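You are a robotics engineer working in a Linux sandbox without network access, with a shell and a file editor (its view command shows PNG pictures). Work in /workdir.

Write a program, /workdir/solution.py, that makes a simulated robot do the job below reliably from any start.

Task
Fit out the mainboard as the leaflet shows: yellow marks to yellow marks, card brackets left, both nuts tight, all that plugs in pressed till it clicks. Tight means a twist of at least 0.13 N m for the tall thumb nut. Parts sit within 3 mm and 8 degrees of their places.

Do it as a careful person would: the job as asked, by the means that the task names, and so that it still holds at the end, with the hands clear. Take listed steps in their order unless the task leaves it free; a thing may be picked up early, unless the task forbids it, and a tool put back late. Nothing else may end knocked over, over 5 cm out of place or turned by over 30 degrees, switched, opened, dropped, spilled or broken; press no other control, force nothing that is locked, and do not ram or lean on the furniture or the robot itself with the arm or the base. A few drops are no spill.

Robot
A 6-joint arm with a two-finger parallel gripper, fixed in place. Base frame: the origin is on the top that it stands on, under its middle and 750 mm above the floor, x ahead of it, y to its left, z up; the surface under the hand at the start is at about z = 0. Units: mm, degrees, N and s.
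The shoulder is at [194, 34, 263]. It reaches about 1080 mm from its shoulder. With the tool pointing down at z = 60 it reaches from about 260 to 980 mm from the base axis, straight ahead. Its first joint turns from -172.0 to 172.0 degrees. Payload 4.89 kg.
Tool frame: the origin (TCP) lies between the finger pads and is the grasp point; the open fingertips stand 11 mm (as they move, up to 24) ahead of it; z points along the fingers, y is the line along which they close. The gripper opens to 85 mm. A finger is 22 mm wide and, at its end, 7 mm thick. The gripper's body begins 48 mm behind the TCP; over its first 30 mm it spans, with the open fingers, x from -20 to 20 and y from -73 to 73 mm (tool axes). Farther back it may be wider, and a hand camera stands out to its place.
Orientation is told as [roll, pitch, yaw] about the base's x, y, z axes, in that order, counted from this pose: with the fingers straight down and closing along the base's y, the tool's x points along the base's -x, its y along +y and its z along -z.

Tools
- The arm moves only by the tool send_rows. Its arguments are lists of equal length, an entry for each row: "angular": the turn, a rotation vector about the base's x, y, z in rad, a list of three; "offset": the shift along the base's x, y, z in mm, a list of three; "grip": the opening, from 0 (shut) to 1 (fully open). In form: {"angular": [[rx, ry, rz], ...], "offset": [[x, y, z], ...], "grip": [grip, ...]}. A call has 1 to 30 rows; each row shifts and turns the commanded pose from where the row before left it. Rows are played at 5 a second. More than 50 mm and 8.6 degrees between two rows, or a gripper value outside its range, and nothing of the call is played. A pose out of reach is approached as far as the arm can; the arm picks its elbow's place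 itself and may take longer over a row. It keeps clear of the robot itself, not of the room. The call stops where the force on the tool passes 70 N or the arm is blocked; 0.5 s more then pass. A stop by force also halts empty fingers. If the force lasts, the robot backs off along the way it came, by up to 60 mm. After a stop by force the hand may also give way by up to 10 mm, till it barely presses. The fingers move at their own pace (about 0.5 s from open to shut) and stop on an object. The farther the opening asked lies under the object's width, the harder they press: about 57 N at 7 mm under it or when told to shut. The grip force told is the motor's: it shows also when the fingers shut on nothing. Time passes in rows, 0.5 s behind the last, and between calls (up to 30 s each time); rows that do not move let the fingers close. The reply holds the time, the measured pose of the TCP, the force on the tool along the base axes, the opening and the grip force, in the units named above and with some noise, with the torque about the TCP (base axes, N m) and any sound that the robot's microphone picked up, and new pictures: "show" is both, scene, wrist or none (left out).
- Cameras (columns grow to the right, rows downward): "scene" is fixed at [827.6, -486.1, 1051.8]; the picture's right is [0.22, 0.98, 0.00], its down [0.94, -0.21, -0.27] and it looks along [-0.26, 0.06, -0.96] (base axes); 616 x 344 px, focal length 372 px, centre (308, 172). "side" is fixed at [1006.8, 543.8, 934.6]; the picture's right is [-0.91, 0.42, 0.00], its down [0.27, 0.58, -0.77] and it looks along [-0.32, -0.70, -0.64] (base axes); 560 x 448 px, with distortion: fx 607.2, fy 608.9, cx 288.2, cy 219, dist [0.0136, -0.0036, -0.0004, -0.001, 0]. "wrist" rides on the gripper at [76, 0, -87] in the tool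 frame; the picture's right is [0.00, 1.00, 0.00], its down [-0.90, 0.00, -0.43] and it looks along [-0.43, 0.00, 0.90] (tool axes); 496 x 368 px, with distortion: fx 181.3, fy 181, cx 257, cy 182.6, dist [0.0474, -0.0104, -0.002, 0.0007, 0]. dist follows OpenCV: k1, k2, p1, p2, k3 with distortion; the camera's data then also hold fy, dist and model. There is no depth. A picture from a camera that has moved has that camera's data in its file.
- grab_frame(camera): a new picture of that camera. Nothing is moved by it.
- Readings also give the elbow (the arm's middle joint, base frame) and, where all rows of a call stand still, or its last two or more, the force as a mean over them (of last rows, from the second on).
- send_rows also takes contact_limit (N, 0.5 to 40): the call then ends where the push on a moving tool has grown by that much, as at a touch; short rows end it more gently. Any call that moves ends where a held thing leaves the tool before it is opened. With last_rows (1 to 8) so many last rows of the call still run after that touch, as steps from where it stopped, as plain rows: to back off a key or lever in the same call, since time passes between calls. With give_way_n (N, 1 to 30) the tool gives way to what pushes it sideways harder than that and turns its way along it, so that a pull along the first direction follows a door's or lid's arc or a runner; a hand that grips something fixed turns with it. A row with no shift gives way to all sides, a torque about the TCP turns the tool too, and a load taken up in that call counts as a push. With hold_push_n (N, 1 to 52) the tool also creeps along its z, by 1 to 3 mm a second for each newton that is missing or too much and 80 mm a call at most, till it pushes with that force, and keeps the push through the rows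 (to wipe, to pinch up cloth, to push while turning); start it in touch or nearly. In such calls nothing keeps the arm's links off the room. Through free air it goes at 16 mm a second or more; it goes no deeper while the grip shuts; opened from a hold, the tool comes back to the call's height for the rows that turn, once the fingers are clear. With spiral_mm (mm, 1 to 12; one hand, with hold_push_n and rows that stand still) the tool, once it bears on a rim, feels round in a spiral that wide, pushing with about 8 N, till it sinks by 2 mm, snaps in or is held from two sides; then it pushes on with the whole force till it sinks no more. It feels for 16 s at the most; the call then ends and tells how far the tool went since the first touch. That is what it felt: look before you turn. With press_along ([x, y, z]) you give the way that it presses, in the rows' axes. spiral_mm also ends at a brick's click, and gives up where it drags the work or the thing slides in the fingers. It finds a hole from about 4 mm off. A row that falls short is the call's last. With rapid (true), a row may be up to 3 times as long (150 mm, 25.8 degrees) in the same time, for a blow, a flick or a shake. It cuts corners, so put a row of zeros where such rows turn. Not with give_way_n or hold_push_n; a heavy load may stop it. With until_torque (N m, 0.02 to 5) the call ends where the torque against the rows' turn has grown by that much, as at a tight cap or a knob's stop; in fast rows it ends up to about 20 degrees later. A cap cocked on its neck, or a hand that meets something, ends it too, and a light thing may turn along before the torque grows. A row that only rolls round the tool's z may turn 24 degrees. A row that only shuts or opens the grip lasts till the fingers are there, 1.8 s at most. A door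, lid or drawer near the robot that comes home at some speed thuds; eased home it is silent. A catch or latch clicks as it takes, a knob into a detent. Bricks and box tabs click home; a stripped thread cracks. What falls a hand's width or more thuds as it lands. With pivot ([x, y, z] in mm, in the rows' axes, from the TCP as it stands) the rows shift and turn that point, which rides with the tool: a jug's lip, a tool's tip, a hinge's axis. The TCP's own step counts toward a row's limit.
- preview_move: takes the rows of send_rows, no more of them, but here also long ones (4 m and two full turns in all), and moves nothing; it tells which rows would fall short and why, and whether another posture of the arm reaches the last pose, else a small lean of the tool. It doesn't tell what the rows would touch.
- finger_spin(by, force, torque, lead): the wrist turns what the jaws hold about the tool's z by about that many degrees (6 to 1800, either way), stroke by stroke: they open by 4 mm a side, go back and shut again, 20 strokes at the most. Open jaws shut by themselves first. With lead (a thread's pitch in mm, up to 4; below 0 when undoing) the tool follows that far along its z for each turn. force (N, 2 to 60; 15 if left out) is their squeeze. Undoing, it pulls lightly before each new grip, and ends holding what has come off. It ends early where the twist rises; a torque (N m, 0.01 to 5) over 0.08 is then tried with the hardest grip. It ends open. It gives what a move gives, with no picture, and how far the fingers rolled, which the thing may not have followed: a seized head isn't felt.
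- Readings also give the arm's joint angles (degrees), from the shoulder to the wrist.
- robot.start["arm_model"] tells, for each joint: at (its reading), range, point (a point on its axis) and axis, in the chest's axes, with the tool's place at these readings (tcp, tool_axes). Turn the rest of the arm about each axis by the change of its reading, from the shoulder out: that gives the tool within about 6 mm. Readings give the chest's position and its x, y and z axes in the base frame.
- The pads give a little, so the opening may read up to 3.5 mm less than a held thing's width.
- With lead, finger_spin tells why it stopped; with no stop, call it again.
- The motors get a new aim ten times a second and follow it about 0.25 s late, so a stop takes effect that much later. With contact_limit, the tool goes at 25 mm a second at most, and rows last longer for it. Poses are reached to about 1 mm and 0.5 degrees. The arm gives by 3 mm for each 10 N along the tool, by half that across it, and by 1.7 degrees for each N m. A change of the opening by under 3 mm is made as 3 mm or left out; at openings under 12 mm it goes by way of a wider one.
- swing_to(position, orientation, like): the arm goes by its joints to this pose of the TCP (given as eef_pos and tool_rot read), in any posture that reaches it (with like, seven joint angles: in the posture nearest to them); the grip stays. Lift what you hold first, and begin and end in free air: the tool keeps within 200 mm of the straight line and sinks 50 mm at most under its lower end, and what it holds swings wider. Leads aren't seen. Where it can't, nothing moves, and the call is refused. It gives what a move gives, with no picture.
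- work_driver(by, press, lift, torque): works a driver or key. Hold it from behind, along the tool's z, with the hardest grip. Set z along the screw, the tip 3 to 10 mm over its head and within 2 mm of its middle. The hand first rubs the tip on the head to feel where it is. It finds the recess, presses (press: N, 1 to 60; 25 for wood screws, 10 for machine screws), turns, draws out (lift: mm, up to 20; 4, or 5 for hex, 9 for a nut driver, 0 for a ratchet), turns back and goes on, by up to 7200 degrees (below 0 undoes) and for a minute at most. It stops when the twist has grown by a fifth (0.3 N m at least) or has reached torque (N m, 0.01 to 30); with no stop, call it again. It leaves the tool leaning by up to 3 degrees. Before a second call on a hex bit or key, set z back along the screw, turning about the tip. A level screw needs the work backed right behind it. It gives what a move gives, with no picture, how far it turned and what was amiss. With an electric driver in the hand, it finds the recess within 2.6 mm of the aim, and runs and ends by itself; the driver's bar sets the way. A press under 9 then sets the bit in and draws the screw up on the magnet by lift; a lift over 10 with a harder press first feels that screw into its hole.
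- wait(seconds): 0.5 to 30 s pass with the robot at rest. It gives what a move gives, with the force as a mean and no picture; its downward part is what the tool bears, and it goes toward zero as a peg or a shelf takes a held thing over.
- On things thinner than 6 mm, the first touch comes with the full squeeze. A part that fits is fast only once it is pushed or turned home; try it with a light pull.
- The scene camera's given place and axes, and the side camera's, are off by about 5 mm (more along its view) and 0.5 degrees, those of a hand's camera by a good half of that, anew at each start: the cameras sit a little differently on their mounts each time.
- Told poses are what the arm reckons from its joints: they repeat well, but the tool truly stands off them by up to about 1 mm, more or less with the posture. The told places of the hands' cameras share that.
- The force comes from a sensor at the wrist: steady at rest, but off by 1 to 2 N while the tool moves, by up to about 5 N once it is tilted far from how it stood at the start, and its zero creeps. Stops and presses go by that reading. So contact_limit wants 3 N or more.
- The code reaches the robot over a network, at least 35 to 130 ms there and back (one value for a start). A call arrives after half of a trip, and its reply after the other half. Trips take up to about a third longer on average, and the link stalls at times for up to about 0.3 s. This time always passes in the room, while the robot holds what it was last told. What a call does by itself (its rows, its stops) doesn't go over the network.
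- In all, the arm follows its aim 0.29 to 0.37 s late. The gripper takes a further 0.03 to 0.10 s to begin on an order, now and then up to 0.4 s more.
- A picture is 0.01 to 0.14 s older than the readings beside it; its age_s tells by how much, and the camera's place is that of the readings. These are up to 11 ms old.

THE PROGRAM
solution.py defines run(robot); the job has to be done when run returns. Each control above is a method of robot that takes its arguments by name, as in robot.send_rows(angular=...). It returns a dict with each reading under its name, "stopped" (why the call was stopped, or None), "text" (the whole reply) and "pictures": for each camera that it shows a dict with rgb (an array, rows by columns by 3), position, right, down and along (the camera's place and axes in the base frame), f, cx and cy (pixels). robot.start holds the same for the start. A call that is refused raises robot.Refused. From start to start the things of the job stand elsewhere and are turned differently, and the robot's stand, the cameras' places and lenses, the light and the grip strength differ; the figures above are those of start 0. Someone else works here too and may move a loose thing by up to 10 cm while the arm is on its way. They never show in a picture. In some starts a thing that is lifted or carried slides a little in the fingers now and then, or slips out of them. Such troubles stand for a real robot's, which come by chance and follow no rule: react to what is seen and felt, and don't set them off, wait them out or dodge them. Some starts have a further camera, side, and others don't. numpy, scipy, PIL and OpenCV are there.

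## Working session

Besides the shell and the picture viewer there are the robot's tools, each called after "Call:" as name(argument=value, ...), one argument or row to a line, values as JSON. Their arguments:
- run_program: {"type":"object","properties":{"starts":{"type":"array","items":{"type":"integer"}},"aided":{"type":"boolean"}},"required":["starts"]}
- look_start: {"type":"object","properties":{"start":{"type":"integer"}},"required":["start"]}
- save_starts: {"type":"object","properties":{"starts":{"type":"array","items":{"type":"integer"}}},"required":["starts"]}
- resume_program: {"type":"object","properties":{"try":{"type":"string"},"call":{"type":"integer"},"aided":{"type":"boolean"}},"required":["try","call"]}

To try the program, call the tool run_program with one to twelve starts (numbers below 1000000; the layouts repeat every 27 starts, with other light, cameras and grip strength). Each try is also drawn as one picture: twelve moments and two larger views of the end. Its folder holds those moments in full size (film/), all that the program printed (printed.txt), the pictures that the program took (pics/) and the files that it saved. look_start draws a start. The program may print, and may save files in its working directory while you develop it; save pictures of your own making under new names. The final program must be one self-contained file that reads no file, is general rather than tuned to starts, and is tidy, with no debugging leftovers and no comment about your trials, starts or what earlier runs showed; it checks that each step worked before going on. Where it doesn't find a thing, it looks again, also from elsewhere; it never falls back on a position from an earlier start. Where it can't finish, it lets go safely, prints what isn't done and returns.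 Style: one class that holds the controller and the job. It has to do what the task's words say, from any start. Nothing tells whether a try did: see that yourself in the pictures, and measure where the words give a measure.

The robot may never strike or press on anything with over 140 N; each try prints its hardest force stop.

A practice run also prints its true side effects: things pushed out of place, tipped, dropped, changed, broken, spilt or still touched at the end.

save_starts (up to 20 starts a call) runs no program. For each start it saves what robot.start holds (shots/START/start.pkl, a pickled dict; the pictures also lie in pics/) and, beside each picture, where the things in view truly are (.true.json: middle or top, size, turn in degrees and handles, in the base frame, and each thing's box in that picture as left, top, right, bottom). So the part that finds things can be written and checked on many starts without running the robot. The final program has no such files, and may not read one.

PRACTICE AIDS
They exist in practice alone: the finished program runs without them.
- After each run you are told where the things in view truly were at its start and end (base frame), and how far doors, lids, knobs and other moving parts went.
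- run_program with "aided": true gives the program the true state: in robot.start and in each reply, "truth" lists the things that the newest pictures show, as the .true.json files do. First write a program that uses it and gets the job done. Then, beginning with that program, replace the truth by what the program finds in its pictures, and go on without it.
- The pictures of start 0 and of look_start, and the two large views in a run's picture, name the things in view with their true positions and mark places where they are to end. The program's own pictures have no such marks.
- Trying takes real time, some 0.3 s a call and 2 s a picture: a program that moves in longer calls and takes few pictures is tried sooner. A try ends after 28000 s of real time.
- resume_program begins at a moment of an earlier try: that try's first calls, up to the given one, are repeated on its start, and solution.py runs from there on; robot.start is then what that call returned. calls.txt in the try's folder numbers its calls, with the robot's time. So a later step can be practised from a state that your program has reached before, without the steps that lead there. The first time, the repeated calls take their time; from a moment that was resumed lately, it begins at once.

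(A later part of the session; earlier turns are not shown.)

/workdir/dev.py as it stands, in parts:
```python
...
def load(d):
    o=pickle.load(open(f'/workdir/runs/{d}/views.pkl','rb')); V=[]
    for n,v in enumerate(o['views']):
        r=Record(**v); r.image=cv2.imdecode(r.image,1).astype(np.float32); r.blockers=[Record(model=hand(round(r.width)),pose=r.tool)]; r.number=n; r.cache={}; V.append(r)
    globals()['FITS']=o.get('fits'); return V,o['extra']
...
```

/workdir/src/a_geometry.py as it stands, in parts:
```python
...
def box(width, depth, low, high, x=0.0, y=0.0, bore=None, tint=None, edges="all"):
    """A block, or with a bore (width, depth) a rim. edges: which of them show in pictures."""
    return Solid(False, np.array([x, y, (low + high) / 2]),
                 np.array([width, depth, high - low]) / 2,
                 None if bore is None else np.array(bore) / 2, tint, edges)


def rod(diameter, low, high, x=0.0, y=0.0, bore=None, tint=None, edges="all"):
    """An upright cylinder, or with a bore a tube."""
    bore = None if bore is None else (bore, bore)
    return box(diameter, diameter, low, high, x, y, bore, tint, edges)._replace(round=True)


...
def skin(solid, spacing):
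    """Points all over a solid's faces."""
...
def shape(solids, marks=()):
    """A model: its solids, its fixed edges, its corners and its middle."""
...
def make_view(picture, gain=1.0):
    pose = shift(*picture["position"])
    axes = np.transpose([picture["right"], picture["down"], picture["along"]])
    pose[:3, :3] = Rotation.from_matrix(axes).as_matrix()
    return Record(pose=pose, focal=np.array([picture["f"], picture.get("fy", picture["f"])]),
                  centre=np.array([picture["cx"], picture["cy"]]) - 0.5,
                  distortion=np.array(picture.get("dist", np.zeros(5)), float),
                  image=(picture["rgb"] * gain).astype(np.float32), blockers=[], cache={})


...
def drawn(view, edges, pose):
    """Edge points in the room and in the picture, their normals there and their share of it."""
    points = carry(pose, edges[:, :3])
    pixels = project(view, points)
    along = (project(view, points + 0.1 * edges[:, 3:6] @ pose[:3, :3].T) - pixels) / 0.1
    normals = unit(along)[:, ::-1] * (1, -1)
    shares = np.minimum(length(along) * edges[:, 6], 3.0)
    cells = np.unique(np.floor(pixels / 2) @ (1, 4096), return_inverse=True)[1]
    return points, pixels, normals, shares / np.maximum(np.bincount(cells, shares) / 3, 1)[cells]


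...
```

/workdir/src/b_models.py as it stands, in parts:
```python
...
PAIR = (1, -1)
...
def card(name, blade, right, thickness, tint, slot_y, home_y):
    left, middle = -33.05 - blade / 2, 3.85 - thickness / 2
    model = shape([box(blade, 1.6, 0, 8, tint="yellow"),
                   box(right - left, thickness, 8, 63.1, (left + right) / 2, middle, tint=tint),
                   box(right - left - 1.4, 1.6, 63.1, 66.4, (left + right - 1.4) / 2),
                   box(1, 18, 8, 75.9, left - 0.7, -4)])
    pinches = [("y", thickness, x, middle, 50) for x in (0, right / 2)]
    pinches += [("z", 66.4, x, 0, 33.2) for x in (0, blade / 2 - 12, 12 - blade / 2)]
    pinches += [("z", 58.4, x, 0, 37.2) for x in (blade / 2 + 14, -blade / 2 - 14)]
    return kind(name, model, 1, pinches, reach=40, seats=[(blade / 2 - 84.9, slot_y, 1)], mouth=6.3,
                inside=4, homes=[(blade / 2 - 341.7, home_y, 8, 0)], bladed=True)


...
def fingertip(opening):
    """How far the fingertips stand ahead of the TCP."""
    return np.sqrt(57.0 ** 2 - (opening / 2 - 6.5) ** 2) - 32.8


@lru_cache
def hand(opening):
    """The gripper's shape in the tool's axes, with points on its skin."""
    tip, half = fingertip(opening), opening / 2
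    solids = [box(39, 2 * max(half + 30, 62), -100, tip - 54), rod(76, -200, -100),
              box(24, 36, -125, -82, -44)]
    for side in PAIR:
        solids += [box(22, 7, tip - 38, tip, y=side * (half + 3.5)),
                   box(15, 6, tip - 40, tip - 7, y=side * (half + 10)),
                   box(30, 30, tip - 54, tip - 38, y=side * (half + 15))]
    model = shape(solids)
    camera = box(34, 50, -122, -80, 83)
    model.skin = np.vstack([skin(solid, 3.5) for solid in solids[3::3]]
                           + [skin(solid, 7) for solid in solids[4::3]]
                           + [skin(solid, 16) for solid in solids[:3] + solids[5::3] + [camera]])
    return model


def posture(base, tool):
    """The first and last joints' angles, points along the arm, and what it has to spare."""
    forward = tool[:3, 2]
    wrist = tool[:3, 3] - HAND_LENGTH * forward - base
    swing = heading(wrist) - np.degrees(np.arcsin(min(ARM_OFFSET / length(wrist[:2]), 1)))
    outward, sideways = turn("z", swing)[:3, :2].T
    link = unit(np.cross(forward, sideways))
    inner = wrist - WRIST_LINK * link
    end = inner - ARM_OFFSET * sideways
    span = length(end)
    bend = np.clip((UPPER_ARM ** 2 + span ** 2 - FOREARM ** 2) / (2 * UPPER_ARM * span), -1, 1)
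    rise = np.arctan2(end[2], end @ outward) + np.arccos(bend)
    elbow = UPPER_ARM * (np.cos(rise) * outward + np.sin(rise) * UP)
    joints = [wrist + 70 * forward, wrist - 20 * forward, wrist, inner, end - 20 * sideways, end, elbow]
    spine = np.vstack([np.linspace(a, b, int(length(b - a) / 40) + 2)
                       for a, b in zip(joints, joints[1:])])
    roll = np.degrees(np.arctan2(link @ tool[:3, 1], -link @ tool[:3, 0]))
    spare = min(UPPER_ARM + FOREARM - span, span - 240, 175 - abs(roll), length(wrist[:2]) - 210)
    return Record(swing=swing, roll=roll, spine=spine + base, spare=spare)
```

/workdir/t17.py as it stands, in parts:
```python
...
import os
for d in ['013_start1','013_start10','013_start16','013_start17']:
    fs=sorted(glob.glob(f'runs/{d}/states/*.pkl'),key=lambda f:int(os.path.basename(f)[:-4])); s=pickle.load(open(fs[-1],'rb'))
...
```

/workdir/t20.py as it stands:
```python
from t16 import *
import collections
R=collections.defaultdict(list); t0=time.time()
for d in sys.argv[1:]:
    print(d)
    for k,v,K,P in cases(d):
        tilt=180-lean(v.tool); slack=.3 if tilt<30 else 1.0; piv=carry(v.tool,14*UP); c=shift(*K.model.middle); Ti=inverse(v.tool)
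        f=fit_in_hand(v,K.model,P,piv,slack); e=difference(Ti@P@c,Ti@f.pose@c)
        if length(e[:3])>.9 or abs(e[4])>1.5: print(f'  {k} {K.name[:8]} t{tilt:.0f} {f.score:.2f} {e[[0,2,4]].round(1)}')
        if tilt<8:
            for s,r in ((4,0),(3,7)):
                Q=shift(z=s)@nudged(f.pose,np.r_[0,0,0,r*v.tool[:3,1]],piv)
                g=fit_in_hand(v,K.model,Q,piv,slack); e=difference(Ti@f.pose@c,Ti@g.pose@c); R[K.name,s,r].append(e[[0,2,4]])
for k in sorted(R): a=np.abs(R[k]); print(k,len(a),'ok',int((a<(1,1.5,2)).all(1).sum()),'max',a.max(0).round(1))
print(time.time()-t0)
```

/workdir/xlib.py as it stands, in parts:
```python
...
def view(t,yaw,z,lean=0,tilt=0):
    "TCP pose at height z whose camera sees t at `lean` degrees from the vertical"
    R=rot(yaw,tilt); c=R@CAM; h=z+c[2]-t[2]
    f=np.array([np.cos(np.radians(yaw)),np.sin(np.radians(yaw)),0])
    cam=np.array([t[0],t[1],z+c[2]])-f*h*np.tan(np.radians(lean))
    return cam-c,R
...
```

View /workdir/v/a.png

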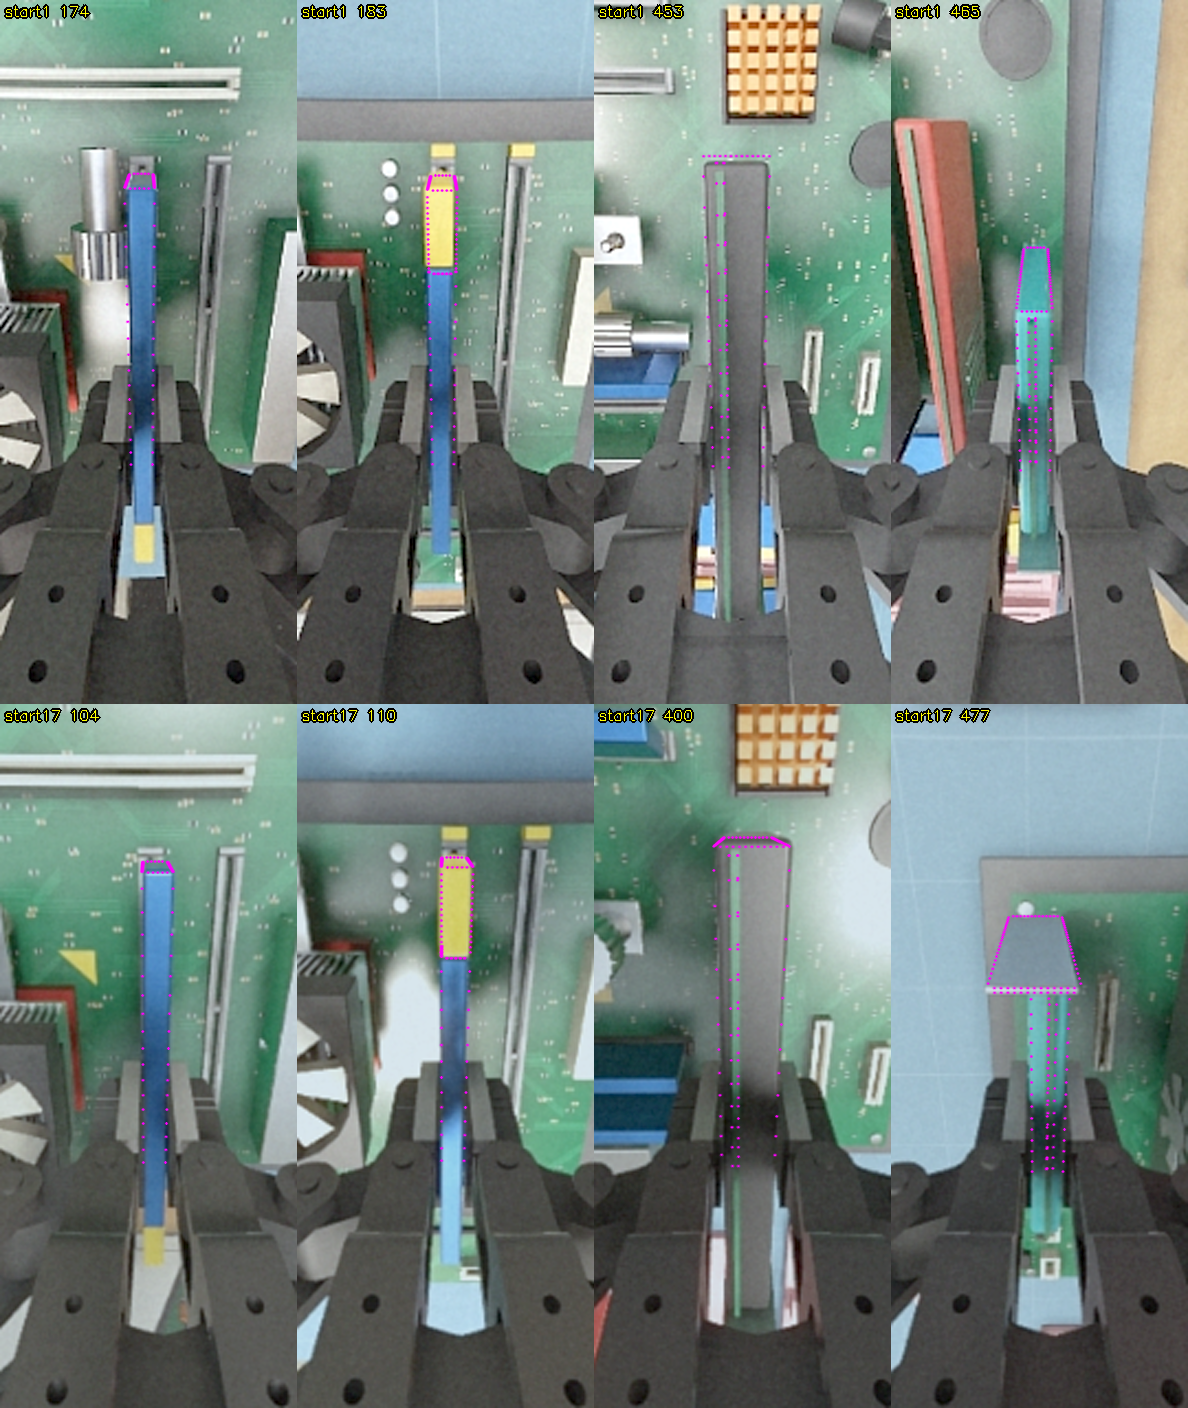

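```bash
cd /workdir; python - <<'E'
s=open('src/b_models.py').read()
a=s.index('@lru_cache\ndef hand'); b=s.index('def posture(')
s=s[:a]+'''@lru_cache
def hand(opening):
    """The gripper's shape in the tool's axes, with points on its skin."""
    tip, half = fingertip(opening), opening / 2
    wide = max(half + 30, 62)
    pads = [box(22, 7, tip - 38, tip, y=side * (half + 3.5)) for side in PAIR]
    backs = [box(15, 6, tip - 40, tip - 7, y=side * (half + 10)) for side in PAIR]
    body = [box(39, 2 * wide, -100, -56), rod(76, -200, -100), box(24, 36, -125, -82, -44)]
    for side in PAIR:
        inner = min(half + 3, 20)
        body += [box(39, wide - inner, -56, tip - 54, y=side * (wide + inner) / 2),
                 box(30, 30, tip - 54, tip - 38, y=side * (half + 15))]
    model = shape(pads + backs + body)
    body += [box(34, 50, -122, -80, 83), box(39, 40, -56, -44)]
    model.skin = np.vstack([skin(solid, spacing) for solids, spacing in ((pads, 3.5), (backs, 7), (body, 16))
                            for solid in solids])
    return model


'''+s[b:]
s=s.replace('''    model = shape([box(blade, 1.6, 0, 8, tint="yellow"),
                   box(right - left, thickness, 8, 63.1, (left + right) / 2, middle, tint=tint),
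                   box(right - left - 1.4, 1.6, 63.1, 66.4, (left + right - 1.4) / 2),''','''    model = shape([box(blade, 1.6, 0, 8, tint="yellow"),
                   box(right - left, thickness, 8, 63.1, (left + right) / 2, middle, tint=tint),
                   box(right - left - 1.4, 1.6, 63.1, 64, (left + right - 1.4) / 2),''')
s=s.replace('[("z", 66.4, x, 0, 33.2)','[("z", 64, x, 0, 32)').replace('[("z", 58.4, x, 0, 37.2)','[("z", 56, x, 0, 36)')
open('src/b_models.py','w').write(s)
s=open('src/a_geometry.py').read()
s=s.replace("astype(np.float32), blockers=[], cache={})","astype(np.float32), blockers=[], cache={}, stress=0.0)")
s=s.replace("    return points, pixels, normals, shares / np.maximum(np.bincount(cells, shares) / 3, 1)[cells]",
"    shares /= np.maximum(np.bincount(cells, shares) / 3, 1)[cells]\n    return points, pixels, normals, shares * (1 - view.stress * normals[:, 0] ** 2)")
open('src/a_geometry.py','w').write(s)
s=open('dev.py').read(); s=s.replace("r.cache={};","r.cache={}; r.stress=0.;"); open('dev.py','w').write(s)
s=open('t20.py').read()
s=s.replace("        tilt=180","        v.stress=float(sys.argv[1])\n        if not K.bladed and sys.argv[2]=='b': continue\n        tilt=180").replace("in sys.argv[1:]","in ['013_start1','013_start10','013_start16','013_start17']")
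open('t20.py','w').write(s)
E
(OMP_NUM_THREADS=1 python t20.py 0.7 b > tmp/a.txt &  OMP_NUM_THREADS=1 python t20.py 0.9 b > tmp/b.txt; wait); paste tmp/a.txt tmp/b.txt | column -t -s$'\t' | cut -c1-150
```

```text
bash: column: command not found
```

```bash
cd /workdir; paste tmp/a.txt tmp/b.txt | cut -c1-150
```

```text
013_start1	013_start1
  183 memory s t0 0.68 [ 0.5  3.5 -0.1]	  183 memory s t0 0.68 [ 0.5  3.5 -0.1]
  207 memory s t51 0.78 [0.9 1.7 0.7]	  207 memory s t51 0.85 [0.8 2.  0.8]
  419 boot sti t0 0.79 [-0.5 -0.1  2.5]	  419 boot sti t0 0.81 [-0.2 -0.6  2.4]
  453 graphics t5 0.75 [-1.  -0.1 -0. ]	  453 graphics t5 0.75 [-1.1  0.9 -0. ]
  489 network  t45 0.79 [-3.1  1.8 -0.3]	  465 network  t0 0.69 [-0.3  4.2  1.8]
013_start10	  489 network  t45 0.78 [-2.8  1.3 -0.3]
013_start16	013_start10
  182 boot sti t48 0.64 [2.4 0.9 6.1]	  406 sound ca t0 0.71 [ 0.   1.  -0.2]
  209 boot sti t45 0.79 [ 1.   1.7 -1.9]	013_start16
013_start17	  182 boot sti t48 0.65 [2.5 0.9 6.1]
  459 sound ca t54 0.41 [0.8 0.2 2.4]	  209 boot sti t45 0.83 [ 1.   1.6 -1.9]
  466 sound ca t45 0.82 [-2.2  5.1  2.1]	013_start17
  473 sound ca t42 0.53 [ 0.9 -0.3  0.7]	  228 boot sti t0 0.61 [-0.1  1.  -0. ]
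('boot stick', 3, 7) 5 ok 1 max [ 2.2  0.6 11.1]	  406 sound ca t0 0.73 [-0.7  3.4 -1.9]
('boot stick', 4, 0) 5 ok 5 max [0.2 0.5 0.2]	  459 sound ca t54 0.43 [0.9 0.3 1.9]
('graphics card', 3, 7) 4 ok 4 max [0.7 0.5 1.2]	  466 sound ca t45 0.83 [-1.2  3.8  2.2]
('graphics card', 4, 0) 4 ok 0 max [0.3 4.  0.2]	  473 sound ca t42 0.62 [ 3.9  0.6 -5.6]
('memory stick', 3, 7) 16 ok 6 max [2.3 7.  7. ]	('boot stick', 3, 7) 5 ok 1 max [ 2.2  0.7 11. ]
('memory stick', 4, 0) 16 ok 14 max [0.3 4.  0.7]	('boot stick', 4, 0) 5 ok 3 max [ 1.7  0.9 10. ]
('network card', 3, 7) 7 ok 1 max [1.4 3.  6.9]	('graphics card', 3, 7) 4 ok 4 max [0.7 0.9 1.2]
('network card', 4, 0) 7 ok 6 max [0.2 3.8 2.1]	('graphics card', 4, 0) 4 ok 2 max [0.3 4.  0.1]
('sound card', 3, 7) 4 ok 1 max [1.4 4.6 6.4]	('memory stick', 3, 7) 16 ok 8 max [2.9 7.8 8.7]
('sound card', 4, 0) 4 ok 2 max [0.3 4.  0.5]	('memory stick', 4, 0) 16 ok 16 max [0.4 1.  0.2]
22.942321300506592	('network card', 3, 7) 7 ok 6 max [0.5 2.9 0.9]
	('network card', 4, 0) 7 ok 7 max [0.5 1.  0.2]
	('sound card', 3, 7) 4 ok 2 max [1.1 4.6 6.1]
	('sound card', 4, 0) 4 ok 2 max [0.2 4.  0.5]
	23.784788608551025
```

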